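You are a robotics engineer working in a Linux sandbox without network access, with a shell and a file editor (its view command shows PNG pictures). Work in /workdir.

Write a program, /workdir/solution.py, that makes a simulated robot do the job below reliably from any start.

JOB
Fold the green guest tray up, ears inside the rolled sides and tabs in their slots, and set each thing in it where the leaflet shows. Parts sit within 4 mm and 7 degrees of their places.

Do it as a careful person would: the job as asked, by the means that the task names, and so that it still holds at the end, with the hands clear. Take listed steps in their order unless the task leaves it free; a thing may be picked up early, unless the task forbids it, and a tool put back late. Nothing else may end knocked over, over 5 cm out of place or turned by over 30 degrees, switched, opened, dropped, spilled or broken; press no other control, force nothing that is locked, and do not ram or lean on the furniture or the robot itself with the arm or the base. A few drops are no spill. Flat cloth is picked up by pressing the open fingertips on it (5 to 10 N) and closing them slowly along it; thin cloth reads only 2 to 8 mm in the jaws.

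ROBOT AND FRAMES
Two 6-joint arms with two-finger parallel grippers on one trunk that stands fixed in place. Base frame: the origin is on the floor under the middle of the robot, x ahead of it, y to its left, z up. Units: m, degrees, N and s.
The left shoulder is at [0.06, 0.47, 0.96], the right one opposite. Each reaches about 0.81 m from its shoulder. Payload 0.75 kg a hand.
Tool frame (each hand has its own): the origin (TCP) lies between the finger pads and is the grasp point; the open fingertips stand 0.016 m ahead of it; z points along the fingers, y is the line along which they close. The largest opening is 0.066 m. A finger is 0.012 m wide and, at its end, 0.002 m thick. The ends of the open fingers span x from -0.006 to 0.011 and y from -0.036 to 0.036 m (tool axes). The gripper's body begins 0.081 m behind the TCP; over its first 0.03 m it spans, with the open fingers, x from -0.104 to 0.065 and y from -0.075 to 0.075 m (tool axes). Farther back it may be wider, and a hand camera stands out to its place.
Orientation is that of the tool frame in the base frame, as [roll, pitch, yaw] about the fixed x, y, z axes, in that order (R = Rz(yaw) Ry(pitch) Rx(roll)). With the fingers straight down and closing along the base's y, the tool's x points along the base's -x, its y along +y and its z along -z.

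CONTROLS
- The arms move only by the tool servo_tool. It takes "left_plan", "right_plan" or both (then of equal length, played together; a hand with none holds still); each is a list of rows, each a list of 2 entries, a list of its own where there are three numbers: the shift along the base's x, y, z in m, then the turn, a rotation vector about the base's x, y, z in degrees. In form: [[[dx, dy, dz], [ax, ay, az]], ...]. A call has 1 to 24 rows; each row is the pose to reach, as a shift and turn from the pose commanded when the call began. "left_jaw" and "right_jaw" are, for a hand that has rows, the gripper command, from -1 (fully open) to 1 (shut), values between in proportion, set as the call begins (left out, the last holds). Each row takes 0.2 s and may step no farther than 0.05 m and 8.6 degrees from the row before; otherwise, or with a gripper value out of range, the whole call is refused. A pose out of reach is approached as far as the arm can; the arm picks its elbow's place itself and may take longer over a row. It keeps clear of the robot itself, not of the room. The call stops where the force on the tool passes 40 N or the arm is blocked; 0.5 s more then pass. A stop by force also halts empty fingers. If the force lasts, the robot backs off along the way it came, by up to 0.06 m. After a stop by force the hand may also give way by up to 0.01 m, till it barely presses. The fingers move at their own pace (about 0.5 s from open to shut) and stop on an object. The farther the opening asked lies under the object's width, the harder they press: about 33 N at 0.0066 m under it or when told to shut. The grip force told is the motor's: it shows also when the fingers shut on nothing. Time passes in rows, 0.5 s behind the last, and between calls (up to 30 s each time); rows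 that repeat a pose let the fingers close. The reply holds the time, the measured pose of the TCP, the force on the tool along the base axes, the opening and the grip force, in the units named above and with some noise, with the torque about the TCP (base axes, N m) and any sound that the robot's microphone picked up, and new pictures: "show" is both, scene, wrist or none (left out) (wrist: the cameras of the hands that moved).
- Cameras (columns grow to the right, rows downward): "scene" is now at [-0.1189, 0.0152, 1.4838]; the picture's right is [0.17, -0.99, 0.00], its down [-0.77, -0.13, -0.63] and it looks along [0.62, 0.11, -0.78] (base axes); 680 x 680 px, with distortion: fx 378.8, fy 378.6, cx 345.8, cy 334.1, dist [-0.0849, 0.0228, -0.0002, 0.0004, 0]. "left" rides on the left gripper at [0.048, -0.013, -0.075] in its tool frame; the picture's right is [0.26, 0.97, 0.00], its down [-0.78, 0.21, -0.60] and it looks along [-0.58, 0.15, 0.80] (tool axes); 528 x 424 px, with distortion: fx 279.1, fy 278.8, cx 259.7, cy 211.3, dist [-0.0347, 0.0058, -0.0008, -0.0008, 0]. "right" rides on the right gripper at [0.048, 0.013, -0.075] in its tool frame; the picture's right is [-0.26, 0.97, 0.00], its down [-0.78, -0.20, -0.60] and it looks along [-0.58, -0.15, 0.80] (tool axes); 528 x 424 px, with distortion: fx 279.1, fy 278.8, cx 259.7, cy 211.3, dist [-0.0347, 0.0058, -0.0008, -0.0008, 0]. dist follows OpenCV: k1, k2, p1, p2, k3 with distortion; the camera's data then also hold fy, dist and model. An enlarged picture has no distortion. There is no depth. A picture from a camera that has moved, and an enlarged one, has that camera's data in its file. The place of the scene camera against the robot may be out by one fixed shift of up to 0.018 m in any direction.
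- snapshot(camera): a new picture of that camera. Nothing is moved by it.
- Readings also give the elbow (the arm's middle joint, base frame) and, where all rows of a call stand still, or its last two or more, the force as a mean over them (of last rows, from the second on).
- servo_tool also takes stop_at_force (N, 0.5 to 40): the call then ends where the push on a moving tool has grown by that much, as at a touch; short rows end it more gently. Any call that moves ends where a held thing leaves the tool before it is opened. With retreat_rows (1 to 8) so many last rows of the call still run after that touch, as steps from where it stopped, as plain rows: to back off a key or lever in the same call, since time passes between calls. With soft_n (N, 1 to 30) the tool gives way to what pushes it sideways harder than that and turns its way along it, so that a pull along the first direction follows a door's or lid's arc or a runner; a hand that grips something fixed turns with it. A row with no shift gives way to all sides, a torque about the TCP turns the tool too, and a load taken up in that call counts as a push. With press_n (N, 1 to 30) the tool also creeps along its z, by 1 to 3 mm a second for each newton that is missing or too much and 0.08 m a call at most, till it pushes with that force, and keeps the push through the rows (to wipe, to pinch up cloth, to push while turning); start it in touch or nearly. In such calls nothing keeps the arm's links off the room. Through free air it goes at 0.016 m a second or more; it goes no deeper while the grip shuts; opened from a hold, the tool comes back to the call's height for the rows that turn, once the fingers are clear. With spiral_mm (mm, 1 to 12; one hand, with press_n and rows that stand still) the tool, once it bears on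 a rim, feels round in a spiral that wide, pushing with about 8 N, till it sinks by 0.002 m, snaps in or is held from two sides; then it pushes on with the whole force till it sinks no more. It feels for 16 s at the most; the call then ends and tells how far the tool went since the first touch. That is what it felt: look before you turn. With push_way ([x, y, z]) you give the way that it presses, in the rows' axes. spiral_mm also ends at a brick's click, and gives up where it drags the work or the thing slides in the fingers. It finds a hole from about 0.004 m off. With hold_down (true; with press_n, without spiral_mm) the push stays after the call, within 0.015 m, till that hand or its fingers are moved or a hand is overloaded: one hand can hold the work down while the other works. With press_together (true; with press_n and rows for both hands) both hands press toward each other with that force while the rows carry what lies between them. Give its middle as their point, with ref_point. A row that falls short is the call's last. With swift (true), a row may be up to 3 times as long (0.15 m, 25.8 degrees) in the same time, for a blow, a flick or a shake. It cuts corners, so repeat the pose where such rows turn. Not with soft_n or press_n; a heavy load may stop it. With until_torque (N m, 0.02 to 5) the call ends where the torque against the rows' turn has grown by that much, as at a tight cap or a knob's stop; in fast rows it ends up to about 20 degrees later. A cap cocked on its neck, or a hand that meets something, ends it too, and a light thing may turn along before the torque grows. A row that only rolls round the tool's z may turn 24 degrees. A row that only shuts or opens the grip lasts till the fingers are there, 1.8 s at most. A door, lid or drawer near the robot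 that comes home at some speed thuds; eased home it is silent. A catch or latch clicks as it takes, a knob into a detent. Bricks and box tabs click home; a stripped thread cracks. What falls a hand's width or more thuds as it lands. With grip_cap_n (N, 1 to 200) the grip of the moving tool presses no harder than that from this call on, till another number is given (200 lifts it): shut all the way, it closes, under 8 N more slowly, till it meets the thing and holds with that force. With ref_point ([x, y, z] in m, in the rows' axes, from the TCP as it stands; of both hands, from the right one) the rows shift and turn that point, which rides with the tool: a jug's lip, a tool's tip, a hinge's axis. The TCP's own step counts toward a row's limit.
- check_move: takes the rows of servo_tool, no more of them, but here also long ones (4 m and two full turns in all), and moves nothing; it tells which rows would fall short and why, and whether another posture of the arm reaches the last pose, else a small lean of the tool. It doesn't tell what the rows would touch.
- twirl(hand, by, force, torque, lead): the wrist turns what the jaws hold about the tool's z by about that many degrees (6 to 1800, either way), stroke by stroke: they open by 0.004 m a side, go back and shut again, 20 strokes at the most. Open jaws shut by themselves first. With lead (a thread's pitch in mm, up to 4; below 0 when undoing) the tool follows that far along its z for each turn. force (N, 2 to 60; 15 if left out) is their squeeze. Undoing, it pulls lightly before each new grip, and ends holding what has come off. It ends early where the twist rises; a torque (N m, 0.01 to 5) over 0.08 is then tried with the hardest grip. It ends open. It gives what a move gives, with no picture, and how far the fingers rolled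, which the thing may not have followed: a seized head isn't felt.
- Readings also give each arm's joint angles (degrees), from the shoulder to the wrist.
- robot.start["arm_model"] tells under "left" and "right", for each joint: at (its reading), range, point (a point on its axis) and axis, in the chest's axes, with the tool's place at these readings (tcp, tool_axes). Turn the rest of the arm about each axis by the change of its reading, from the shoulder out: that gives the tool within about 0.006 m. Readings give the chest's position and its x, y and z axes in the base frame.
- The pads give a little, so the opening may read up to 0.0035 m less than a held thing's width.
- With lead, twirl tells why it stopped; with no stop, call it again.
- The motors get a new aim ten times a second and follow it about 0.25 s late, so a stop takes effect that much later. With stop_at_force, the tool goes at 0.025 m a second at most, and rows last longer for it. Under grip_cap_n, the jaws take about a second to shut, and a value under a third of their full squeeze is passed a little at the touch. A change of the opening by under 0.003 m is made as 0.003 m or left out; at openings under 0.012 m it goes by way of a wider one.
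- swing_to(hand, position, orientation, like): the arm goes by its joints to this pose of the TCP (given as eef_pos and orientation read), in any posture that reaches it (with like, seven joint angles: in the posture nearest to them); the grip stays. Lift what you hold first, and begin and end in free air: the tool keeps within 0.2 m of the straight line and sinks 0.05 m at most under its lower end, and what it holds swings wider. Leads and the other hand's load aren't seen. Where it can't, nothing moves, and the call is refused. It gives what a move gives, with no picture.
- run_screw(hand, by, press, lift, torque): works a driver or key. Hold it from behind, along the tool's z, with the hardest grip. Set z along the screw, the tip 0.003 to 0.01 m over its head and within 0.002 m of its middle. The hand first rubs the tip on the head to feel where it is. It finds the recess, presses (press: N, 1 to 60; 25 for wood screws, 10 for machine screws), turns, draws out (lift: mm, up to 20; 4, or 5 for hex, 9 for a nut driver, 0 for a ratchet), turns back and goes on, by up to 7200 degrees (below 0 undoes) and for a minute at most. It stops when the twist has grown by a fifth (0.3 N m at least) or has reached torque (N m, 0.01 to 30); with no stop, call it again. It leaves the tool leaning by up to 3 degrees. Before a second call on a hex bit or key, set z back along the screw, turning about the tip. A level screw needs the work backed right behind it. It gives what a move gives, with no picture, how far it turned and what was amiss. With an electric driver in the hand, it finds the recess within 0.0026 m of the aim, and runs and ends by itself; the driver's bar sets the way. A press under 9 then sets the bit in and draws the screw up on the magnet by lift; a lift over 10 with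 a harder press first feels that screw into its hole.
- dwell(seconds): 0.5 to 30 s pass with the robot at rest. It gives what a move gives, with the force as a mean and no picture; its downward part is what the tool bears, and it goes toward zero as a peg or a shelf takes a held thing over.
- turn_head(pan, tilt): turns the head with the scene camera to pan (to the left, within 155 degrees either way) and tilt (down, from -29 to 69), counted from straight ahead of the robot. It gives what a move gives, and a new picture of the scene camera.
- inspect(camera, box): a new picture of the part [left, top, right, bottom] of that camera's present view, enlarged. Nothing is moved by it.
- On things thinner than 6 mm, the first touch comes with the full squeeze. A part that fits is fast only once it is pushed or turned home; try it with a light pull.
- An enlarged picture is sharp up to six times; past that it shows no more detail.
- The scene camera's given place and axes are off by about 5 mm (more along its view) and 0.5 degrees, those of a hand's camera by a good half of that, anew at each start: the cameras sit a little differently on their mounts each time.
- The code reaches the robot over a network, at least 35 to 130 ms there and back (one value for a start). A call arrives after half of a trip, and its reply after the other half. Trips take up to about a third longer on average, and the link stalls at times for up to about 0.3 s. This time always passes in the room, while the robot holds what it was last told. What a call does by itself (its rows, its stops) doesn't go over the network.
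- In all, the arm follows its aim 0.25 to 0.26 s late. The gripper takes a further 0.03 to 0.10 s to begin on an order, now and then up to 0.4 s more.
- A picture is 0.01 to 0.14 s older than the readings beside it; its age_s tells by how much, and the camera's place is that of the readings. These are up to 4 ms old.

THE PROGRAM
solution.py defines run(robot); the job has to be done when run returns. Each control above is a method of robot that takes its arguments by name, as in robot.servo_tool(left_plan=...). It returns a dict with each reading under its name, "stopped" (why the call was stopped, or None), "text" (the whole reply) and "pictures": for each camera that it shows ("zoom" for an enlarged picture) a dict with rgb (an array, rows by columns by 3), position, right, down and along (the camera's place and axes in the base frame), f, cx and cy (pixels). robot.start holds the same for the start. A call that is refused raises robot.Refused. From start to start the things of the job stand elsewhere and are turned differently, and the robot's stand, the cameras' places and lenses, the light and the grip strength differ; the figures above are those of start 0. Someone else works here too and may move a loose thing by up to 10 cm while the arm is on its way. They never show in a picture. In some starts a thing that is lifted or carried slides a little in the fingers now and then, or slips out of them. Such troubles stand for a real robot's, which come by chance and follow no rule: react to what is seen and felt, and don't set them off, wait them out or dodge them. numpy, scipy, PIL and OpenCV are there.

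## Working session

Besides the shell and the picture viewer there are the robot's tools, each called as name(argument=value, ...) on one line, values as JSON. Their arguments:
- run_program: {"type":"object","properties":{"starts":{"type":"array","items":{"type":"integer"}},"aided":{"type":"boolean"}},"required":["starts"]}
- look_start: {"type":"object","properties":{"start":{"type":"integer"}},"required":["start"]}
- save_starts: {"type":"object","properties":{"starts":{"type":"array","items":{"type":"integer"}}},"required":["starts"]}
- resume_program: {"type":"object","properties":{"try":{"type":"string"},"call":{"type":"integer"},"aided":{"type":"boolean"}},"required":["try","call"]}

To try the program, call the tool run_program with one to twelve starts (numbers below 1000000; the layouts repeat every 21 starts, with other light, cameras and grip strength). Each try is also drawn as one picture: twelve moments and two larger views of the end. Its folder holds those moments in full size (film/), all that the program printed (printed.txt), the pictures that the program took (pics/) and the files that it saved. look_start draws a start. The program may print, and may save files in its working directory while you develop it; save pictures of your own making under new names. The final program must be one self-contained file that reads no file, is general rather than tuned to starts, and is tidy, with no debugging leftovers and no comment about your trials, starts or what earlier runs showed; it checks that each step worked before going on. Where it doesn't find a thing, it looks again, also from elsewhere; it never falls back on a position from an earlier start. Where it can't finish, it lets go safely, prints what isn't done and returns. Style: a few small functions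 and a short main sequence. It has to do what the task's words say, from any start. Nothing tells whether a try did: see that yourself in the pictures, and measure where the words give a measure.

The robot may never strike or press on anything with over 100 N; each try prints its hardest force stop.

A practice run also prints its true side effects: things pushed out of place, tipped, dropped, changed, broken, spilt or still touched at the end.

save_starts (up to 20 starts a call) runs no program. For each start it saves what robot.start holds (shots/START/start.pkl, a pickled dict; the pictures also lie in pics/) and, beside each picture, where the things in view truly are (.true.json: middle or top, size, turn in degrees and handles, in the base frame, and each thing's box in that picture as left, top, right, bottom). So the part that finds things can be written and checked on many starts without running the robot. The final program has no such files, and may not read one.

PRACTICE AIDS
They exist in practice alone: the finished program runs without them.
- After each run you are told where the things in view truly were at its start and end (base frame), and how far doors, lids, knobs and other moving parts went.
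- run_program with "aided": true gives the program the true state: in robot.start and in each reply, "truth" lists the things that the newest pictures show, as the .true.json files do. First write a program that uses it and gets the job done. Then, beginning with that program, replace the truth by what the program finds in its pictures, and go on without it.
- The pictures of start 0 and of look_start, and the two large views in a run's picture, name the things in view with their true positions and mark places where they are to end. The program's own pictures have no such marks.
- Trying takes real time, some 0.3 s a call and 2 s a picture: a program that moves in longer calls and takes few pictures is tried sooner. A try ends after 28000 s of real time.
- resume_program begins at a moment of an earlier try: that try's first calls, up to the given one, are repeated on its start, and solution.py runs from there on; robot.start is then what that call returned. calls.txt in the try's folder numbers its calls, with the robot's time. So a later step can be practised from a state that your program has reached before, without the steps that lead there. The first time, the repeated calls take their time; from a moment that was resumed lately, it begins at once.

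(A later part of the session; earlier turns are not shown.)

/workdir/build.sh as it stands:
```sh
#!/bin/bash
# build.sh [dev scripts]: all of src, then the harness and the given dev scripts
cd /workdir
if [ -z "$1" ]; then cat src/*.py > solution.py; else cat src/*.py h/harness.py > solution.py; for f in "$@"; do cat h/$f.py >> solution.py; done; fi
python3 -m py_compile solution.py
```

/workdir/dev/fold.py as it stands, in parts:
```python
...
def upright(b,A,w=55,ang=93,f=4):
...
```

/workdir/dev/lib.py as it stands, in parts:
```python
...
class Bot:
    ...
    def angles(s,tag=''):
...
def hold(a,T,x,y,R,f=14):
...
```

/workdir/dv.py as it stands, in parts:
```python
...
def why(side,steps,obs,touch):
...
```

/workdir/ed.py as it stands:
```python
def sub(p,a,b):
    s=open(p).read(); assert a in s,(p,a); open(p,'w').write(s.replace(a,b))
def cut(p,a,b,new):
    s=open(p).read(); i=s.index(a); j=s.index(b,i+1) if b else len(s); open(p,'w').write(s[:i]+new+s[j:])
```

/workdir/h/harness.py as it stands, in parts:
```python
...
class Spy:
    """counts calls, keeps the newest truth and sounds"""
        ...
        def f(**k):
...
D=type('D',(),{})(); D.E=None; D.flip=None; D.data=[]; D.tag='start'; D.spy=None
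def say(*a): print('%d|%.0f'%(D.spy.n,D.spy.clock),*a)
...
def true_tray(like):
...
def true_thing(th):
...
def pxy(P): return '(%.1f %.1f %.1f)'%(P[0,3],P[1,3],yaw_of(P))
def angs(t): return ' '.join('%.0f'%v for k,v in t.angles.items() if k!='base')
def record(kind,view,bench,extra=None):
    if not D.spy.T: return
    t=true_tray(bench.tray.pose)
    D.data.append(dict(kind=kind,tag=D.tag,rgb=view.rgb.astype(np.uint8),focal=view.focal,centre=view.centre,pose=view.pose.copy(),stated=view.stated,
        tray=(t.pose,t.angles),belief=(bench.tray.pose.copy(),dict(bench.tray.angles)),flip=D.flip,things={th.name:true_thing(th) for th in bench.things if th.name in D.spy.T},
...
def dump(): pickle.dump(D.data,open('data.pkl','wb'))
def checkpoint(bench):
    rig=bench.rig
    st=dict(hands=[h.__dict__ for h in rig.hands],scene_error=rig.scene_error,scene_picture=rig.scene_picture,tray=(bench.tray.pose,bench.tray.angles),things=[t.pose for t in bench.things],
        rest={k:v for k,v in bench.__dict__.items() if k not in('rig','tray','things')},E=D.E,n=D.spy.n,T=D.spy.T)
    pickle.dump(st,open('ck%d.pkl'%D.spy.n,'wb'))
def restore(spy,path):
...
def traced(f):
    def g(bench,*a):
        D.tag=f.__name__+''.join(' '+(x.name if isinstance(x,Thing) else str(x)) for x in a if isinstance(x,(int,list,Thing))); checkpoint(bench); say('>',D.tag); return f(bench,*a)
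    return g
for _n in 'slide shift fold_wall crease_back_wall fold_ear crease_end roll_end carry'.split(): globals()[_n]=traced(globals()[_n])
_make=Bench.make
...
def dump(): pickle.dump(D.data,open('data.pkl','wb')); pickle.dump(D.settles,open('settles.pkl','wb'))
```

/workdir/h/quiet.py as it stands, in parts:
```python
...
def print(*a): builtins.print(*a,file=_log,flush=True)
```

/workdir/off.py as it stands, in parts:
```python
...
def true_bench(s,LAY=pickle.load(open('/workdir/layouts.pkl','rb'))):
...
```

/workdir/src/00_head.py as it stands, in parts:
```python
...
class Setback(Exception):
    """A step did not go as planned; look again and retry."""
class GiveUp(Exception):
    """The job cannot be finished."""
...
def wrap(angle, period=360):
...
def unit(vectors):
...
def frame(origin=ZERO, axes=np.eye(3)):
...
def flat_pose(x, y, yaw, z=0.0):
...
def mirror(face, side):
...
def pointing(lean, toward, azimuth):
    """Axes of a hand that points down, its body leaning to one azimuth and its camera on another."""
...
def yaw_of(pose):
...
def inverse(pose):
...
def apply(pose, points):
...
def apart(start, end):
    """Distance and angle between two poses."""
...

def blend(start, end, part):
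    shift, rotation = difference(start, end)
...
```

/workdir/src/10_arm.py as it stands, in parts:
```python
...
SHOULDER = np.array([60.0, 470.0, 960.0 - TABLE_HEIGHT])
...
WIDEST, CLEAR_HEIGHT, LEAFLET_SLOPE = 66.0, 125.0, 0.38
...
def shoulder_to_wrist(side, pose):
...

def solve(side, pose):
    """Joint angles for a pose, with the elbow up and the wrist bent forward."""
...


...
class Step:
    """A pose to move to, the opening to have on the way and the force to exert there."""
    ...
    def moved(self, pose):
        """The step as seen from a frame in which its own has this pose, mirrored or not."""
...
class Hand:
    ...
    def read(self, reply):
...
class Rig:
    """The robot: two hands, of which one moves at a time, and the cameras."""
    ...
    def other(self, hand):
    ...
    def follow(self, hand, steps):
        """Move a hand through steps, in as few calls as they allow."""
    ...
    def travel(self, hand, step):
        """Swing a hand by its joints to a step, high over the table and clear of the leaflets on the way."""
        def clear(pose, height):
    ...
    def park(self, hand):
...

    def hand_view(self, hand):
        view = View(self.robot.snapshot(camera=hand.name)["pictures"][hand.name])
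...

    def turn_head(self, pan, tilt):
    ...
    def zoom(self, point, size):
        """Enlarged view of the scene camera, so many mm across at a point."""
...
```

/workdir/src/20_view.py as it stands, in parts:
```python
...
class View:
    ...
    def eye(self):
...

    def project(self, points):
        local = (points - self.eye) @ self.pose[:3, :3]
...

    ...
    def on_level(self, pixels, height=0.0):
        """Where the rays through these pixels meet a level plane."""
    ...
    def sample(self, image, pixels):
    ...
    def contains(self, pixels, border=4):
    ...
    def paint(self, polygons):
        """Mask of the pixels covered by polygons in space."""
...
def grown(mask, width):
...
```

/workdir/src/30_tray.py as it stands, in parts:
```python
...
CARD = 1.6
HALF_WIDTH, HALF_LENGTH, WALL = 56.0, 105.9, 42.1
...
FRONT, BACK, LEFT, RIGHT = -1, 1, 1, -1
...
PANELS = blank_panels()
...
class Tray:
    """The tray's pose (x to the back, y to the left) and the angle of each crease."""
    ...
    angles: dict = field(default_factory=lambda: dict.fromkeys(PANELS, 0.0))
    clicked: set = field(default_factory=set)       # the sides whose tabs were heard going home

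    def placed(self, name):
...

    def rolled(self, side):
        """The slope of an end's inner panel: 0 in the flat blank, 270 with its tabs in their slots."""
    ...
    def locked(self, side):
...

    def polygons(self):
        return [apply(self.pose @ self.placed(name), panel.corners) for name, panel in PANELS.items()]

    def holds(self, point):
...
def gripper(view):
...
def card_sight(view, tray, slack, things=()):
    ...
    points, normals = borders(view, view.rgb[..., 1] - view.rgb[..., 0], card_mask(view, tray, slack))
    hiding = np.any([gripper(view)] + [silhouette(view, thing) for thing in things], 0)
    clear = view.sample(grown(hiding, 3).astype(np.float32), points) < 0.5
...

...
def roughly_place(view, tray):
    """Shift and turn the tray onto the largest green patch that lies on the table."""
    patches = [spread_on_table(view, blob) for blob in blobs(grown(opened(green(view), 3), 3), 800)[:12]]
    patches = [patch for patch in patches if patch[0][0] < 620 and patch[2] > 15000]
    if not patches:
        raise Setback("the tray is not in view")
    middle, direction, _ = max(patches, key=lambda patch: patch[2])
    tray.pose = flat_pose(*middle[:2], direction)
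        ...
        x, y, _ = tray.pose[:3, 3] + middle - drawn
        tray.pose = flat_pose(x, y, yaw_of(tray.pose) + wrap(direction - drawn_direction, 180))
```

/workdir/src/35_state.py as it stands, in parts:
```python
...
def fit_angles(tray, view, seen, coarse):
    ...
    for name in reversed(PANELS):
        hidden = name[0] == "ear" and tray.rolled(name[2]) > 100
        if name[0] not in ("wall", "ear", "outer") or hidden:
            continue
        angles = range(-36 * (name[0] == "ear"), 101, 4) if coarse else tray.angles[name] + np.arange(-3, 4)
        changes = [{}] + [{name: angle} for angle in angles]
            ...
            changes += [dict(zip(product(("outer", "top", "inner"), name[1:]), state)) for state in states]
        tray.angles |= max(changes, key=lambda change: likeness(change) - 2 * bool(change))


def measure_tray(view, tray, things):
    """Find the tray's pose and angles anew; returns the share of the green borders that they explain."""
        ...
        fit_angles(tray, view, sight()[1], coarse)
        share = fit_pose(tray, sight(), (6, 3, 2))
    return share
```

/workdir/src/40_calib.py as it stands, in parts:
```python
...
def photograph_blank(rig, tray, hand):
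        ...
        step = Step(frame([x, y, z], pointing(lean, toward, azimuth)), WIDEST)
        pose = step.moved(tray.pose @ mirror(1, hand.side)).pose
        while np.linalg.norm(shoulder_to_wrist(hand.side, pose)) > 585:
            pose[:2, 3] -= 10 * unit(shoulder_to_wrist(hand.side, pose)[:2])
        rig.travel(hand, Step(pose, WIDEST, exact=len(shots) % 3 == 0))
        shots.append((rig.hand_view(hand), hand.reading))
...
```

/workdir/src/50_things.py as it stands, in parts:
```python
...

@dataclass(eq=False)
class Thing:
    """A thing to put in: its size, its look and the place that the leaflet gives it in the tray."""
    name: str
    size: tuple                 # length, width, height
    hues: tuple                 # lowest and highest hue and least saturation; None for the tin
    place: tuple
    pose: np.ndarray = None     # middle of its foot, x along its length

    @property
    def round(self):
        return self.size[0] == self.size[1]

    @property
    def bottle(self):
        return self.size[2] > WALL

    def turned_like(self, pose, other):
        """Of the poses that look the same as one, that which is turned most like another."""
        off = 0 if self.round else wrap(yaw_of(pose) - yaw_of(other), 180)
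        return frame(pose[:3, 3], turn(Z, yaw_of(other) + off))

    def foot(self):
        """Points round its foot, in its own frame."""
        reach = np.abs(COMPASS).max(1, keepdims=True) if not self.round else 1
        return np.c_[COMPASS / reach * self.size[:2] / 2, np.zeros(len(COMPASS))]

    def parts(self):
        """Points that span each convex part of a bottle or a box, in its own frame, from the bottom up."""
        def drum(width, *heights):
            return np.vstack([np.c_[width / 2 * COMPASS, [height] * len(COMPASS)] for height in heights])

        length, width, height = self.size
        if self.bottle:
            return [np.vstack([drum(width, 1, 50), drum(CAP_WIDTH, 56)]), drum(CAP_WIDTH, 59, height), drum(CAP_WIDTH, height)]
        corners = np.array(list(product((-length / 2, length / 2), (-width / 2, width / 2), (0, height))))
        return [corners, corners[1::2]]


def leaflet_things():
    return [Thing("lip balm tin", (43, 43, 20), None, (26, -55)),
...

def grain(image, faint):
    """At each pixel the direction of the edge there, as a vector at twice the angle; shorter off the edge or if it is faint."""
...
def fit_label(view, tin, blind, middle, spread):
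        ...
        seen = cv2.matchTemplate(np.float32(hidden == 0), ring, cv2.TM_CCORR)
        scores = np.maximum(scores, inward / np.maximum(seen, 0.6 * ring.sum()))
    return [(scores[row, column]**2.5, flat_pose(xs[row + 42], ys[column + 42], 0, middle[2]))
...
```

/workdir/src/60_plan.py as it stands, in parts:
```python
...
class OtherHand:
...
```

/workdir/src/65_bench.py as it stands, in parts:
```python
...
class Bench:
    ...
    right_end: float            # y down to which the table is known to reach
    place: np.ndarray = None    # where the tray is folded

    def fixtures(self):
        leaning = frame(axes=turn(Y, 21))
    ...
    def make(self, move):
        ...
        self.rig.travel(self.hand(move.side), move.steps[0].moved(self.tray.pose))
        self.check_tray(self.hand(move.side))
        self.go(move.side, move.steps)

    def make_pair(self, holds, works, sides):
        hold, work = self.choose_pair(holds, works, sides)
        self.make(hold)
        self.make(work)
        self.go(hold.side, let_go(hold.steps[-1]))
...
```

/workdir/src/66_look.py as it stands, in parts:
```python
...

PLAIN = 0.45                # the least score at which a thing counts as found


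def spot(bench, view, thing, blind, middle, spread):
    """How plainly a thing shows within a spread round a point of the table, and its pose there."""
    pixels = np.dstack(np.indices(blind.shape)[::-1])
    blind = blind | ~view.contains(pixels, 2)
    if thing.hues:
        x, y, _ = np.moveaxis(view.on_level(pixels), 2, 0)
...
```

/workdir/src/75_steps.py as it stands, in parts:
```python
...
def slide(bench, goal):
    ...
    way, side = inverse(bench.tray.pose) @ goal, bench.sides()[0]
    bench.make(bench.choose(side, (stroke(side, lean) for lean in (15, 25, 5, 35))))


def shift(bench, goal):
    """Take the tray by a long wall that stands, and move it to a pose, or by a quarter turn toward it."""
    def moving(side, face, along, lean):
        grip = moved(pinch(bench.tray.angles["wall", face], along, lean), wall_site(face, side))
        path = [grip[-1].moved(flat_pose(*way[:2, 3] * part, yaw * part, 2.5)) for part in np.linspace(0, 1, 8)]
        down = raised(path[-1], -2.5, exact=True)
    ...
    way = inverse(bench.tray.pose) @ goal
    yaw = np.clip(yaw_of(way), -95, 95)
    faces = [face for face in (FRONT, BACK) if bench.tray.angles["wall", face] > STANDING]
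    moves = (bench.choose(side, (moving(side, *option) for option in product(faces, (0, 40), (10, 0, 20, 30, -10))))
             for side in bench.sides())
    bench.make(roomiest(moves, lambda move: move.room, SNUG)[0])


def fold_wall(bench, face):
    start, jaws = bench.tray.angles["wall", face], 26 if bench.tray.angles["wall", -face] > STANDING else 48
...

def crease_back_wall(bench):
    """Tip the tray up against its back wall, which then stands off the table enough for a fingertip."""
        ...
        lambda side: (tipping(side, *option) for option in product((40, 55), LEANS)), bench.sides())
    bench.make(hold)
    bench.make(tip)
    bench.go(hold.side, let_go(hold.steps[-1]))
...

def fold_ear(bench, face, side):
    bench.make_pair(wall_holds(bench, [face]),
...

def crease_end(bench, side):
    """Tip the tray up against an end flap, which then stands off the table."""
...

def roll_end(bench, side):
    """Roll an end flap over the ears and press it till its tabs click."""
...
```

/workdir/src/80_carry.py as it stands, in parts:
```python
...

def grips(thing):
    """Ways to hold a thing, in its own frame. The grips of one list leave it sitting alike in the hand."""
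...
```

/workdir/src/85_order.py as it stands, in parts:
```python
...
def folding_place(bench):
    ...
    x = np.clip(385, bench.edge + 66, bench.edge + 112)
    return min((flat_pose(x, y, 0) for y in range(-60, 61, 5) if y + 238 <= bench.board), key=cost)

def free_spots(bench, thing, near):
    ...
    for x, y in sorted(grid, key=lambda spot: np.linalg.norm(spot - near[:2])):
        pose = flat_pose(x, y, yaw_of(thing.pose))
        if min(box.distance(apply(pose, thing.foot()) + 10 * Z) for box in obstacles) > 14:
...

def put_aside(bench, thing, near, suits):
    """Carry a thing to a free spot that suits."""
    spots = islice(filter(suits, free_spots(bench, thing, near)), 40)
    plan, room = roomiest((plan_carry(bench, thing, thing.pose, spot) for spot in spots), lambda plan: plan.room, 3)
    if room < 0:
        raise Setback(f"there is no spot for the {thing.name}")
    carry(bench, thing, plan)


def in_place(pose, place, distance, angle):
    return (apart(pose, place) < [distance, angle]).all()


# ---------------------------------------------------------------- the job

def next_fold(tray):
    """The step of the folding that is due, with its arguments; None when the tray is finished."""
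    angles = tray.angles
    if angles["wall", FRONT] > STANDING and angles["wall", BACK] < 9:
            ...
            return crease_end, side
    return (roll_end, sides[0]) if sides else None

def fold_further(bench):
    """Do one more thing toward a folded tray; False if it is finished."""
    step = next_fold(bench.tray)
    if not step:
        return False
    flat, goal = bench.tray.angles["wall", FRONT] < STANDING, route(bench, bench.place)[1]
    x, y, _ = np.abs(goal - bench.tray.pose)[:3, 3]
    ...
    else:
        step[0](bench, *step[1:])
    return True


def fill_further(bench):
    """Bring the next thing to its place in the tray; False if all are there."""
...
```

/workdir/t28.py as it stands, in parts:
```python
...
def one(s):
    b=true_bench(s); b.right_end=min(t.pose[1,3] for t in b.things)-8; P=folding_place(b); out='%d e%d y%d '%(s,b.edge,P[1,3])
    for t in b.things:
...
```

```bash
cd /workdir && cat > e1.py <<'EOF'
from ed import *
p='src/50_things.py'
sub(p,"inward / np.maximum(seen, 0.6 * ring.sum()))","inward / np.maximum(seen, 0.6 * ring.sum()) - 0.05 * np.any(tilt))")
sub(p,'''def grain(''','''def silhouettes(view, things):
    return np.any([view.paint([])] + [silhouette(view, thing) for thing in things], 0)


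def grain(''')
p='src/30_tray.py'
sub(p,"hiding = np.any([gripper(view)] + [silhouette(view, thing) for thing in things], 0)","hiding = gripper(view) | silhouettes(view, things)")
sub(p,"    clicked: set = field(default_factory=set)       # the sides whose tabs were heard going home\n",
"    clicked: frozenset = frozenset()        # the sides whose tabs were heard going home\n    printed: int = FRONT                    # the long wall that bears the name\n")
sub(p,'''    def polygons(self):''','''    @property
    def finished(self):
        return self.locked(LEFT) and self.locked(RIGHT)

    def polygons(self):''')
sub(p,'''    if not patches:
        raise Setback("the tray is not in view")
''','''    if not patches:
        return False
''')
sub(p,'''wrap(direction - drawn_direction, 180))
''','''wrap(direction - drawn_direction, 180))
    return True
''')
sub(p,'largest green patch that lies on the table."""','largest green patch that lies on the table, if there is one."""')
p='src/35_state.py'
sub(p,'''        hidden = name[0] == "ear" and tray.rolled(name[2]) > 100
        if name[0] not in ("wall", "ear", "outer") or hidden:
            continue
''','''        if name[0] == "ear" and tray.rolled(name[2]) > 100 or name[0] == "wall" and tray.finished:
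            tray.angles = tray.angles | {name: 89.5}
            continue
        if name[0] not in ("wall", "ear", "outer"):
            continue
''')
sub(p,"tray.angles |= max(","tray.angles = tray.angles | max(")
sub(p,'''def measure_tray(''','''def printed_wall(view, tray):
    """Which long wall of the standing tray bears the name in light letters."""
    face = np.array(list(product([-HALF_WIDTH], range(-40, 41), range(12, 31))))
    red = view.sample(view.rgb[..., 0], view.project(apply(tray.pose, face)))
    return FRONT if (red > np.median(red) + 35).mean() > 0.03 else BACK


def measure_tray(''')
sub(p,'''        share = fit_pose(tray, sight(), (6, 3, 2))
''','''        share = fit_pose(tray, sight(), (6, 3, 2))
    tray.printed = printed_wall(view, tray)
''')
p='src/66_look.py'
sub(p,"PLAIN = 0.45                # the least score at which a thing counts as found","PLAIN = 0.42                # the least score at which a thing counts as found\nHEAD_TILT = 52")
open(p,'a').write('''

def find_tray(bench):
    """Measure the tray where it should be; failing that, seek it anew, also with the head turned."""
    known = [thing for thing in bench.things if thing.pose is not None]
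    for pan, anew in ((0, False), (0, True), (15, True), (-15, True)):
        tray, whole = copy(bench.tray), bench.rig.turn_head(pan, HEAD_TILT)
        if anew and not roughly_place(whole, tray):
            continue
        if measure_tray(bench.rig.zoom(tray.pose[:3, 3], 330 if tray.finished else 480), tray, known) > 0.55:
            bench.tray = tray
            return
    raise GiveUp("the tray cannot be made out")


def search_views(bench):
    """Lists of views in which to seek the things: from the head, and then from above with either hand."""
    rig, x = bench.rig, bench.edge + 170
    for ys in ((bench.board - 170, bench.right_end + 170), (bench.tray.pose[1, 3], bench.right_end - 50)):
        yield [rig.zoom(np.array([x, y, 0]), 430) for y in ys]
    for hand, start in zip(rig.hands, (bench.board, bench.right_end)):
        for inward, back in product((60, 200), (-70, 40)):
            pose = frame([x + back, start - hand.side * inward, 170], pointing(25, 90 * hand.side, 180))
            rig.travel(hand, Step(within_reach(hand.side, pose), WIDEST))
            yield [rig.hand_view(hand)]
        rig.park(hand)


def find_things(bench):
    """Find all the things, the taller first as they hide parts of the others."""
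    found = []
    for views in search_views(bench):
        for thing in sorted(set(bench.things) - set(found), key=lambda thing: -thing.size[2]):
            score, pose = max((spot(bench, view, thing, found, view.on_level(view.middle), 260) for view in views),
                              key=lambda result: result[0])
            if score > PLAIN:
                thing.pose = pose
                found.append(thing)
        if len(found) == len(bench.things):
            return
    raise GiveUp("not to be found: " + ", ".join(thing.name for thing in bench.things if thing not in found))


def look(bench):
    """Take the hands out of the way and take stock."""
    bench.rig.park_both()
    find_tray(bench)
    find_things(bench)
    bench.rig.park_both()


def confirm(bench, hand, name, seen):
    """What a hand's camera misses calls for a new look; if it misses that again, the head's camera is trusted."""
    bench.missed = bench.missed - {(hand, name)} if seen else bench.missed ^ {(hand, name)}
    if (hand, name) in bench.missed:
        raise Setback(f"the {name} is not where it was")
    return seen


def check_tray(bench, hand):
    """Correct the tray's pose by what a hand sees of it; returns the correction."""
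    tray, before = copy(bench.tray), bench.tray.pose
    sight = card_sight(bench.rig.hand_view(hand), tray, 30, bench.things)
    seen = len(sight[1][0]) > 100 and fit_pose(tray, sight, (16, 11, 7, 4, 3, 2)) > 0.5
    if confirm(bench, hand, "tray", seen and apart(tray.pose, before)[0] < 10):
        bench.tray = tray
    return bench.tray.pose @ inverse(before)


def check_thing(bench, hand, thing):
    """Correct a thing's pose by what a hand sees of it; returns the correction."""
    taller, before = [other for other in bench.things if other.size[2] > thing.size[2]], thing.pose
    view = bench.rig.hand_view(hand)
    score, pose = spot(bench, view, thing, taller, before[:3, 3], 30, grown(gripper(view), 2))
    pose = thing.turned_like(pose, before)
    if confirm(bench, hand, thing.name, score > PLAIN and in_place(pose, before, 7, 8)):
        thing.pose = pose
    return thing.pose @ inverse(before)


''')
sub(p,'''def spot(bench, view, thing, blind, middle, spread):
    """How plainly a thing shows within a spread round a point of the table, and its pose there."""
    pixels = np.dstack(np.indices(blind.shape)[::-1])
    blind = blind | ~view.contains(pixels, 2)
''','''def spot(bench, view, thing, others, middle, spread, blind=False):
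    """How plainly a thing shows among others within a spread round a point of the table, and its pose there."""
    pixels = np.dstack(np.indices(view.rgb.shape[:2])[::-1])
    blind = blind | silhouettes(view, others) | ~view.contains(pixels, 2)
''')
sub('src/20_view.py',"    def project(self",'''    @property
    def middle(self):
        return np.array(self.rgb.shape[1::-1]) / 2

    def project(self''')
p='src/10_arm.py'
sub(p,"def solve(side",'''def within_reach(side, pose):
    """A hand's pose, drawn toward the shoulder if the arm would be stretched."""
    while np.linalg.norm(shoulder_to_wrist(side, pose)) > 585:
        pose = frame(-10 * unit(shoulder_to_wrist(side, pose) * [1, 1, 0])) @ pose
    return pose


def solve(side''')
sub(p,"    def hand_view(self",'''    def park_both(self):
        for hand in self.hands:
            self.park(hand)

    def release(self):
        """Ease off, open and lift the hands that are low."""
        for hand in self.hands:
            if hand.pose[2, 3] < 100:
                step = Step(hand.pose, min(hand.opening + 16, WIDEST))
                self.follow(hand, [step, step, raised(step, 90)])

    def hand_view(self''')
sub('src/40_calib.py','''        pose = step.moved(tray.pose @ mirror(1, hand.side)).pose
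        while np.linalg.norm(shoulder_to_wrist(hand.side, pose)) > 585:
            pose[:2, 3] -= 10 * unit(shoulder_to_wrist(hand.side, pose)[:2])
''','''        pose = within_reach(hand.side, step.moved(tray.pose @ mirror(1, hand.side)).pose)
''')
sub('src/00_head.py','def blend(','''def in_place(pose, place, distance, angle):
    return (apart(pose, place) < [distance, angle]).all()


def blend(''')
p='src/65_bench.py'
sub(p,"self.check_tray(self.hand(move.side))","check_tray(self, self.hand(move.side))")
sub(p,"    place: np.ndarray = None    # where the tray is folded\n","    place: np.ndarray = None    # where the tray is folded\n    missed: frozenset = frozenset()     # pairs of a hand and what its camera has just failed to see\n")
sub(p,'''        hold, work = self.choose_pair(holds, works, sides)
        self.make(hold)
''','''        hold, work = self.choose_pair(holds, works, sides)
        self.make_hold(hold)
''')
sub(p,"    def make_pair(",'''    def make_hold(self, hold):
        """Make a move that ends with the tray pressed down or with a long wall kept upright."""
        self.make(hold)
        if hold.steps[-1].holding:
            self.tray.angles = self.tray.angles | {("wall", np.sign(hold.steps[-1].pose[0, 3])): 90}

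    def make_pair(''')
p='src/75_steps.py'
sub(p,"    bench.make(hold)\n    bench.rig.clicks = 0","    bench.make_hold(hold)\n    bench.rig.clicks = 0")
sub(p,"for lean in (15, 25, 5, 35))))\n","for lean in (15, 25, 5, 35))))\n    bench.tray.pose = goal\n")
sub(p,"    bench.make(roomiest(moves, lambda move: move.room, SNUG)[0])\n","    bench.make(roomiest(moves, lambda move: move.room, SNUG)[0])\n    bench.tray.pose = goal\n")
sub(p,"flat_pose(*way[:2, 3] * part, yaw * part, 2.5)","flat_pose(*way[:2, 3] * part, yaw_of(way) * part, 2.5)")
sub(p,"    yaw = np.clip(yaw_of(way), -95, 95)\n","")
sub(p,"and move it to a pose, or by a quarter turn toward it.","and move it to a pose.")
p='src/80_carry.py'
cut(p,'@dataclass\nclass Carry',None,'''@dataclass
class Carry:
    """A hand, its grips on a thing, those chosen to take it and to set it down, and the room that they leave."""
    room: float
    hand: Hand = None
    alike: list = None
    takes: list = None
    sets: list = None
    goal: np.ndarray = None


def room_among_things(bench, thing):
    """A function that tells how much room a hand has in steps at a thing."""
    obstacles, table = bench.obstacles(thing) + bench.panels(1), [bench.table()]
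    return lambda hand, steps: margin(hand.side, steps[:3] + steps[-4:], obstacles, table)


def ways_to_take(bench, thing, pose):
    room = room_among_things(bench, thing)
    for alike, hand in product(grips(thing), bench.rig.hands):
        options = (taking(grip.moved(pose), play) for play in (24, 14, 10) for grip in alike)
        takes, spare = roomiest(options, lambda steps: room(hand, steps))
        if spare >= 0:
            yield Carry(spare, hand, alike, takes)


def plan_carry(bench, thing, ways, goal):
    """The roomiest plan to bring a thing to a goal, from the ways to take it. In the tray it may be a little tighter."""
    def plans():
        yield Carry(-np.inf)
        for way in ways:
            sets, spare = roomiest((setting(grip.moved(goal)) for grip in way.alike), lambda steps: room(way.hand, steps))
            yield replace(way, room=min(way.room, spare + 4 * bench.tray.holds(goal[:3, 3])), sets=sets, goal=goal)

    room = room_among_things(bench, thing)
    return roomiest(plans(), lambda plan: plan.room)[0]


def carry(bench, thing, plan):
    """Take a thing to its goal; if that goes amiss while it is held, put it back."""
    def held():
        return abs(hand.opening + 1 - plan.alike[0].jaws) < 4

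    rig, hand = bench.rig, plan.hand
    rig.travel(hand, plan.takes[0])
    takes = moved(plan.takes, check_thing(bench, hand, thing))
    rig.follow(hand, takes)
    if not held():
        raise Setback(f"the {thing.name} is not in the hand")
    try:
        rig.travel(hand, plan.sets[0])
        thing.pose = frame(HOVER * Z) @ plan.goal
        rig.follow(hand, moved(plan.sets, check_tray(bench, hand) if bench.tray.holds(plan.goal[:3, 3]) else np.eye(4)))
        thing.pose = plan.goal
    except Setback:
        if held():
            sets = setting(replace(plan.alike[0], pose=takes[2].pose))
            rig.travel(hand, sets[0])
            rig.follow(hand, sets)
        raise


''')
sub(p,"def grips(thing):","HOVER = 90.0                # how far over a thing the hand looks at it, and how high it is lifted\n\n\ndef grips(thing):")
for a in ('around','shut','loose'): sub(p,'raised(%s, 90)'%a,'raised(%s, HOVER)'%a)
p='src/85_order.py'
sub(p,'''    return min((flat_pose(x, y, 0) for y in range(-60, 61, 5) if y + 238 <= bench.board), key=cost)''',
'''    ys = [y for y in range(-95, 96, 5) if y + 238 <= bench.board and np.hypot(*SHOULDER[:2] - [x, -abs(y)]) <= 640]
    return min((flat_pose(x, y, 0) for y in ys or [bench.board - 238]), key=cost)''')
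sub(p,"pose = flat_pose(x, y, yaw_of(thing.pose))","pose = flat_pose(x, y, 90)")
cut(p,'def put_aside','# ---------------------------------------------------------------- the job','''def put_aside(bench, thing, near, suits):
    """Carry a thing to a free spot that suits. If it cannot be taken, first move its nearest neighbour away."""
    ways = list(ways_to_take(bench, thing, thing.pose))
    if not ways:
        others = [other for other in bench.things if other is not thing and not bench.tray.holds(other.pose[:3, 3])]
        crowded, thing = thing.pose, min(others or [thing], key=lambda other: apart(other.pose, thing.pose)[0])
        ways, suits = list(ways_to_take(bench, thing, thing.pose)), lambda spot: apart(spot, crowded)[0] > 150
    spots = islice(filter(suits, free_spots(bench, thing, near)), 40 * bool(ways))
    plan, room = roomiest((plan_carry(bench, thing, ways, spot) for spot in spots), lambda plan: plan.room, 5)
    if room < 0:
        raise Setback(f"there is no way to move the {thing.name}")
    carry(bench, thing, plan)


''')
cut(p,'def fill_further',None,'''def place_of(thing, tray):
    return tray.pose @ flat_pose(*np.multiply(thing.place, -tray.printed), 90, CARD)


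def misplaced(bench):
    places = {thing: place_of(thing, bench.tray) for thing in bench.things}
    return [thing for thing, place in places.items() if not in_place(thing.turned_like(thing.pose, place), place, 2.5, 4)]


def set_in(bench, thing):
    """Bring a thing to its place in the tray, or else to a spot from where it can be."""
    def plan_from(pose):
        return plan_carry(bench, thing, ways_to_take(bench, thing, pose), goal)

    goal = place_of(thing, bench.tray)
    plan = plan_from(thing.pose)
    if plan.room >= 0:
        carry(bench, thing, plan)
    else:
        put_aside(bench, thing, (thing.pose[:3, 3] + goal[:3, 3]) / 2, lambda spot: plan_from(spot).room > 3)


def survey(rig):
    """Calibrate on the flat blank and take stock of the workplace."""
    rig.park_both()
    tray = Tray(np.eye(4))
    if not any(roughly_place(rig.turn_head(pan, HEAD_TILT), tray) for pan in (0, 30, -30)):
        raise Setback("the blank is not in view")
    rig.turn_head(0, HEAD_TILT)
    scene = rig.zoom(tray.pose[:3, 3], 480)
    if not calibrate(rig, tray, scene, {hand: photograph_blank(rig, tray, hand) for hand in rig.hands}):
        raise Setback("the pictures of the blank do not agree")
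    middle = tray.pose[:3, 3]
    wide = rig.zoom(middle + 30 * X, 860)
    edge = table_edge(wide, middle)
    bench = Bench(rig, tray, leaflet_things(), edge, board_edge(wide, middle, edge), leaflet_pose(wide, tray), middle[1] - 300)
    rig.back = edge + 230
    find_things(bench)
    bench.right_end = min(thing.pose[1, 3] for thing in bench.things) - 8
    bench.place = folding_place(bench)
    return bench


def advance(bench):
    """Take stock and do the next thing that is due; True if nothing is left to do."""
    look(bench)
    if not bench.tray.finished:
        fold_further(bench)
    elif misplaced(bench):
        set_in(bench, misplaced(bench)[0])
    else:
        return True
    return False


def persist(rig, step, attempts):
    """Repeat a step till it gives a result, letting go after each setback."""
    setbacks = 0
    for _ in range(attempts):
        try:
            result = step()
            if result:
                return result
        except Setback as setback:
            print("Setback:", setback)
            rig.release()
            setbacks += 1
            if setbacks > MOST_SETBACKS:
                break
    raise GiveUp("the tries are used up")


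def run(robot):
    rig, bench = Rig(robot), None
    try:
        bench = persist(rig, lambda: survey(rig), 3)
        persist(rig, lambda: advance(bench), MOST_STEPS)
        print("The tray is folded and filled.")
    except (GiveUp, Setback, robot.Refused) as reason:
        folded = bench and bench.tray.finished
        left = "placing " + ", ".join(thing.name for thing in misplaced(bench)) if folded else "folding and filling the tray"
        print(f"Not done: {left} ({reason}).")
        rig.release()
        rig.park_both()
''')
sub(p,"# ---------------------------------------------------------------- the job\n","# ---------------------------------------------------------------- the job\n\nMOST_STEPS, MOST_SETBACKS = 60, 10\n\n")
sub(p,'''; None when the tray is finished."""''','''."""''')
sub(p,"    return (roll_end, sides[0]) if sides else None","    return roll_end, sides[0]")
sub(p,'''toward a folded tray; False if it is finished."""
    step = next_fold(bench.tray)
    if not step:
        return False
''','''toward a folded tray."""
''')
sub(p,'''        step[0](bench, *step[1:])
    return True
''','''        step, *arguments = next_fold(bench.tray)
        step(bench, *arguments)
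''')
EOF
python3 e1.py && cat > t33.py <<'EOF'
exec(open('dv.py').read())
LOG=[]
_choose=Bench.choose
def choose(self,side,options,beside=()):
    options=list(options); m=_choose(self,side,options,beside); m.k=[x is m.steps for x in options].index(True); m.beside=beside; return m
def make(self,m):
    obs=self.obstacles(padding=8)+[OtherHand(st.moved(self.tray.pose)) for st in m.beside]
    LOG.append('LR'[m.side<0]+str(m.k)+('/'+why(m.side,moved(m.steps,self.tray.pose),obs,self.panels(1)+[self.table()]) if m.room<2 else ''))
Bench.choose,Bench.make=choose,make
def carry(b,t,plan): LOG.append('%s(%d,%d)r%d'%(t.name.split()[-1][:4],plan.goal[0,3]-b.edge,plan.goal[1,3],plan.room)); t.pose=plan.goal
def look(b): pass
def one(s):
    b=true_bench(s%100); b.tray.printed=BACK if s>=100 or s==13 else FRONT; b.place=folding_place(b); out='%d e%d y%d'%(s,b.edge,b.place[1,3]); t0=time.time()
    def up(d): b.tray.angles=b.tray.angles|d
    def wrapf(n,f,eff):
        def g(b,*a):
            LOG.append('|'+n)
            if 'fold' in sys.argv: f(b,*a)
            eff(*a)
        return g
    G=globals()
    if 'orig' not in G: G['orig']={n:G[n] for n in 'slide shift fold_wall crease_back_wall fold_ear crease_end roll_end'.split()}
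    def setp(g): b.tray.pose=g
    def lock(s): up({('outer',s):90,('top',s):90,('inner',s):90,('wall',1):89,('wall',-1):89}); b.tray.clicked=b.tray.clicked|{s}
    for n,sh,eff in (('slide','S',setp),('shift','M',setp),('fold_wall','F',lambda f:up({('wall',f):88,('ear',f,1):-12,('ear',f,-1):-12})),('crease_back_wall','CB',lambda:up({('wall',1):22})),
        ('fold_ear','E',lambda f,s:up({('ear',f,s):86})),('crease_end','CE',lambda s:up({('outer',s):36})),('roll_end','L',lock)):
        G[n]=wrapf(sh,orig[n],eff)
    LOG.clear()
    try:
        for _ in range(40):
            if advance(b) or b.tray.finished and 'fill' not in sys.argv: break
    except Setback as e: LOG.append('SETBACK '+str(e))
    return out+' '+' '.join(l for l in LOG if 'fold' in sys.argv or l[0]!='|')+' %.0fs'%(time.time()-t0)
from multiprocessing import Pool
with Pool(2) as p:
    for o in p.imap(one,eval(sys.argv[1])): print(o,flush=True)
EOF
timeout 570 python3 t33.py "range(20)" fill
```

```text
0 e350 y20 mout(220,-200)r8 tin(92,-35)r8 loti(94,20)r2 mout(94,75)r8 box(40,-22)r8 soap(40,62)r7 9s
1 e350 y60 tin(140,387)r8 box(170,-153)r8 tin(92,5)r8 loti(94,60)r8 mout(94,115)r6 box(40,18)r8 soap(40,102)r8 6s
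2 e350 y0 tin(92,-55)r8 loti(94,0)r8 mout(94,55)r8 box(40,-42)r8 soap(40,42)r8 2s
3 e350 y0 mout(230,-190)r8 tin(92,-55)r8 loti(94,0)r8 mout(94,55)r8 box(40,-42)r4 soap(40,42)r8 6s
4 e300 y80 mout(210,-146)r8 box(80,-156)r8 tin(115,25)r8 loti(117,80)r8 mout(117,135)r6 box(63,38)r8 soap(63,122)r8 11s
5 e300 y-25 soap(50,218)r8 tin(115,-80)r8 loti(117,-25)r8 mout(117,30)r8 box(63,-67)r8 soap(63,17)r8 4s
6 e250 y-20 tin(138,-75)r8 loti(140,-20)r8 mout(140,35)r8 box(86,-62)r8 soap(86,22)r8 3s
7 e350 y-60 soap(90,181)r8 tin(92,-115)r6 loti(94,-60)r8 mout(94,-5)r8 box(40,-102)r8 soap(40,-18)r4 7s
8 e300 y-15 tin(115,-70)r8 loti(117,-15)r8 mout(117,40)r8 box(63,-57)r8 soap(63,27)r4 7s
9 e300 y40 loti(100,318)r8 mout(200,-202)r8 tin(115,-15)r8 loti(117,40)r8 mout(117,95)r8 box(63,-2)r8 soap(63,82)r1 6s
10 e350 y25 tin(92,-30)r8 loti(94,25)r5 mout(94,80)r8 box(40,-17)r8 soap(40,67)r1 6s
11 e250 y90 mout(210,-169)r8 box(50,-149)r8 tin(138,35)r8 loti(140,90)r8 mout(140,145)r8 box(86,48)r8 soap(86,132)r8 8s
12 e350 y30 tin(92,-25)r8 loti(94,30)r8 mout(94,85)r8 box(40,-12)r8 soap(40,72)r8 2s
13 e300 y40 mout(200,-203)r8 tin(63,95)r8 loti(61,40)r8 mout(61,-15)r8 box(200,17)r4 box(115,82)r3 soap(115,-2)r8 355s
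14 e350 y-30 tin(92,-85)r8 loti(94,-30)r8 mout(94,25)r8 box(40,-72)r8 soap(40,12)r8 3s
15 e300 y-30 tin(115,-85)r4 loti(117,-30)r8 mout(117,25)r8 box(63,-72)r8 soap(63,12)r8 12s
16 e300 y-5 box(100,-244)r8 tin(115,-60)r4 loti(117,-5)r8 mout(117,50)r8 box(63,-47)r8 soap(63,37)r8 14s
17 e300 y80 box(60,-161)r8 tin(115,25)r8 loti(117,80)r8 mout(117,135)r6 box(63,38)r8 soap(63,122)r8 8s
18 e350 y-30 tin(92,-85)r1 loti(94,-30)r8 mout(94,25)r8 box(40,-72)r3 soap(40,12)r8 5s
19 e300 y-80 tin(115,-135)r5 loti(117,-80)r8 mout(117,-25)r8 box(63,-122)r8 soap(63,-38)r8 8s
```

```bash
cd /workdir && python3 - <<'EOF'
from ed import *
p='h/harness.py'
sub(p,"tray=(bench.tray.pose,bench.tray.angles),things","tray=(bench.tray.pose,bench.tray.angles,bench.tray.clicked,bench.tray.printed),things")
sub(p,"rest={k:v for k,v in bench.__dict__.items() if k not in('rig','tray','things')}","rest={k:v for k,v in bench.__dict__.items() if k not in('rig','tray','things','missed')}")
sub(p,"checkpoint(bench); say('>',D.tag)","checkpoint(bench); say('>',D.tag,pxy(a[1].goal) if f.__name__=='carry' else '')")
sub(p,"def record(kind,view,bench,extra=None):\n    if not D.spy.T: return","def record(kind,view,bench,extra=None):\n    if 'tray' not in D.spy.T: return")
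sub(p,"D.data.append(dict(kind=kind,tag=D.tag,rgb=view.rgb.astype(np.uint8),","D.data.append(dict(kind=kind,tag=D.tag,rgb=view.rgb.astype(np.uint8),clicked=bench.tray.clicked,believed={th.name:th.pose for th in bench.things},")
EOF
cat > h/watch.py <<'EOF'
_look,_check_tray,_check_thing,_survey,_run,_zoom,_hand_view,_spot,_measure,_fit_pose,_advance=look,check_tray,check_thing,survey,run,Rig.zoom,Rig.hand_view,spot,measure_tray,fit_pose,advance
D.views=[]; D.scores={}; D.bench=None
def zoom(self,*a): v=_zoom(self,*a); D.views.append(v); return v
def hand_view(self,*a): v=_hand_view(self,*a); D.views.append(copy(v)); return v
def spot(b,v,th,*a):
    r=_spot(b,v,th,*a); D.scores[th.name]=max(D.scores.get(th.name,0),r[0]); return r
def measure_tray(v,t,k): p=v.pose.copy(); r=_measure(v,t,k); v.pose=p; D.shares.append(r); return r
def fit_pose(*a): D.share=_fit_pose(*a); return D.share
Rig.zoom,Rig.hand_view=zoom,hand_view
def look(b):
    D.views=[]; D.scores={}; D.shares=[]; D.bench=b; t0=time.process_time()
    try: _look(b)
    finally:
        for k,v in enumerate(D.views): record('scene' if k==0 else 'tile',v,b)
    o='  look %s sh %s sc %s %s p%d %.0fs'%(pxy(b.tray.pose),np.round(D.shares,2).tolist(),' '.join('%.2f'%s for s in D.scores.values()),angs(b.tray),b.tray.printed,time.process_time()-t0)
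    if 'tray' in D.spy.T:
        t=true_tray(b.tray.pose); da=max(abs(t.angles[k]-b.tray.angles[k]) for k in PANELS)
        o+=' err %s'%pxy(inverse(t.pose)@b.tray.pose)+(' TRUE '+angs(t) if da>6 else '')
        for th in b.things:
            if th.name not in D.spy.T: continue
            P=true_thing(th); tilt=D.spy.T[th.name]['tilt']
            if apart(P,th.pose)[0]>4 or tilt>2: o+=' [%s off %s tilt %s]'%(th.name,(th.pose-P)[:3,3],tilt)
    say(o)
    for th in b.things:
        if b.tray.finished and th.name in D.tag and b.tray.holds(th.pose[:3,3]):
            G=place_of(th,b.tray); o='    %s seen %s'%(th.name,pxy(inverse(G)@th.turned_like(th.pose,G)))
            if th.name in D.spy.T: G=place_of(th,replace(t,printed=b.tray.printed)); o+=' true %s'%pxy(inverse(G)@th.turned_like(true_thing(th),G))
            say(o)
def check_tray(b,hand):
    D.views=[]; b0=copy(b); D.share=-1
    try: c=_check_tray(b,hand)
    except Setback: say('  tray check failed %.2f'%D.share); raise
    finally: record('hover',D.views[0],b0,hand.name)
    e=inverse(true_tray(b.tray.pose).pose)@b.tray.pose if 'tray' in D.spy.T else np.eye(4)
    if D.share<0.65 or apart(e,np.eye(4))[0]>3.5 or D.tag.startswith('carry'): say('  tray check %.2f'%D.share,'corr',pxy(inverse(b0.tray.pose)@b.tray.pose),'err',pxy(e))
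    return c
def check_thing(b,hand,th):
    D.views=[]; D.scores={}; p=th.pose
    try: c=_check_thing(b,hand,th)
    except Setback: say('  thing check failed',D.scores); raise
    finally: record('thing',D.views[0],b,(hand.name,th.name,p))
    say('  thing check %.2f'%D.scores[th.name],hand.name,'corr',(th.pose-p)[:2,3],'err',(th.pose-true_thing(th))[:2,3] if th.name in D.spy.T else '')
    return c
def survey(rig):
    if RESUME:
        b=restore(D.spy,RESUME); rig.__dict__.update(b.rig.__dict__); b.rig=rig; return b
    b=_survey(rig); say('edge %.0f board %.0f right %.0f place'%(b.edge,b.board,b.right_end),pxy(b.place),'leaflet',pxy(b.leaflet)); return b
class Enough(BaseException): pass
D.count={}
def advance(b):
    D.count[D.tag]=D.count.get(D.tag,0)+1
    if D.tag.startswith(UNTIL) or D.count[D.tag]>7: look(b); raise Enough
    return _advance(b)
def run(robot):
    D.spy=Spy(robot)
    try: _run(D.spy)
    except Enough: pass
    except Exception: print(traceback.format_exc()[-1500:])
    finally:
        dump(); say('end')
        if D.bench: checkpoint(D.bench)
RESUME=None
UNTIL='zzz'
EOF
./build.sh watch quiet && timeout 500 python3 t33.py "[4,11,17,19,1,7]" fold
```

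```text
4 e300 y80 mout(210,-146)r8 box(80,-156)r8 |S L0 |F R0 L13 |CB R0 L0 |F R0 L9 |E R0 L3 |E R0 L3 |E L0 R1 |E L0 R0/0:hand@8 |CE L0 |CE R1 |L R0 L0 |L L0 R0 11s
11 e250 y90 mout(210,-169)r8 box(50,-149)r8 |S L0 |F L0 R40/1:box0@2 |M L0 |CB R0 L0 |F R0 L9 |E R0 L0/0:hand@8 |E R0 L0/0:hand@8 |E L0 R1/0:box0@1 |E L0 R3 |CE L2 |CE R1 |L R0 L0 |L L0 R0 68s
17 e300 y80 box(60,-161)r8 |S L0 |F R0 L13 |CB R0 L0 |F R0 L9 |E R0 L3 |E R0 L3 |E L0 R1 |E L0 R3 |CE L0 |CE R1 |L R0 L0 |L L0 R0 11s
19 e300 y-80 |S R0 |F L0 R13 |CB L0 R0 |F L0 R9 |E R0 L1 |E R0 L3 |E L0 R3 |E L0 R3 |CE L1 |CE R0 |L R0 L0 |L L0 R0 7s
1 e350 y60 tin(140,387)r8 box(170,-153)r8 |S L0 |F R0 L13 |M L0 |CB L0 R9/1:hi1@32 |F R0 L9 |E R0 L3 |E R0 L3 |E L0 R3 |E L0 R0/-1:reach@0 |CE L0 |CE R1 |L R0 L0 |L L0 R0 24s
7 e350 y-60 soap(90,181)r8 |S R0 |F L0 R13 |M R0 |CB R0 L9/1:hi1@32 |F L0 R9 |E R0 L3 |E R0 L3 |E L0 R3 |E L0 R1 |CE L1 |CE R0 |L R0 L0 |L L0 R0 22s
```

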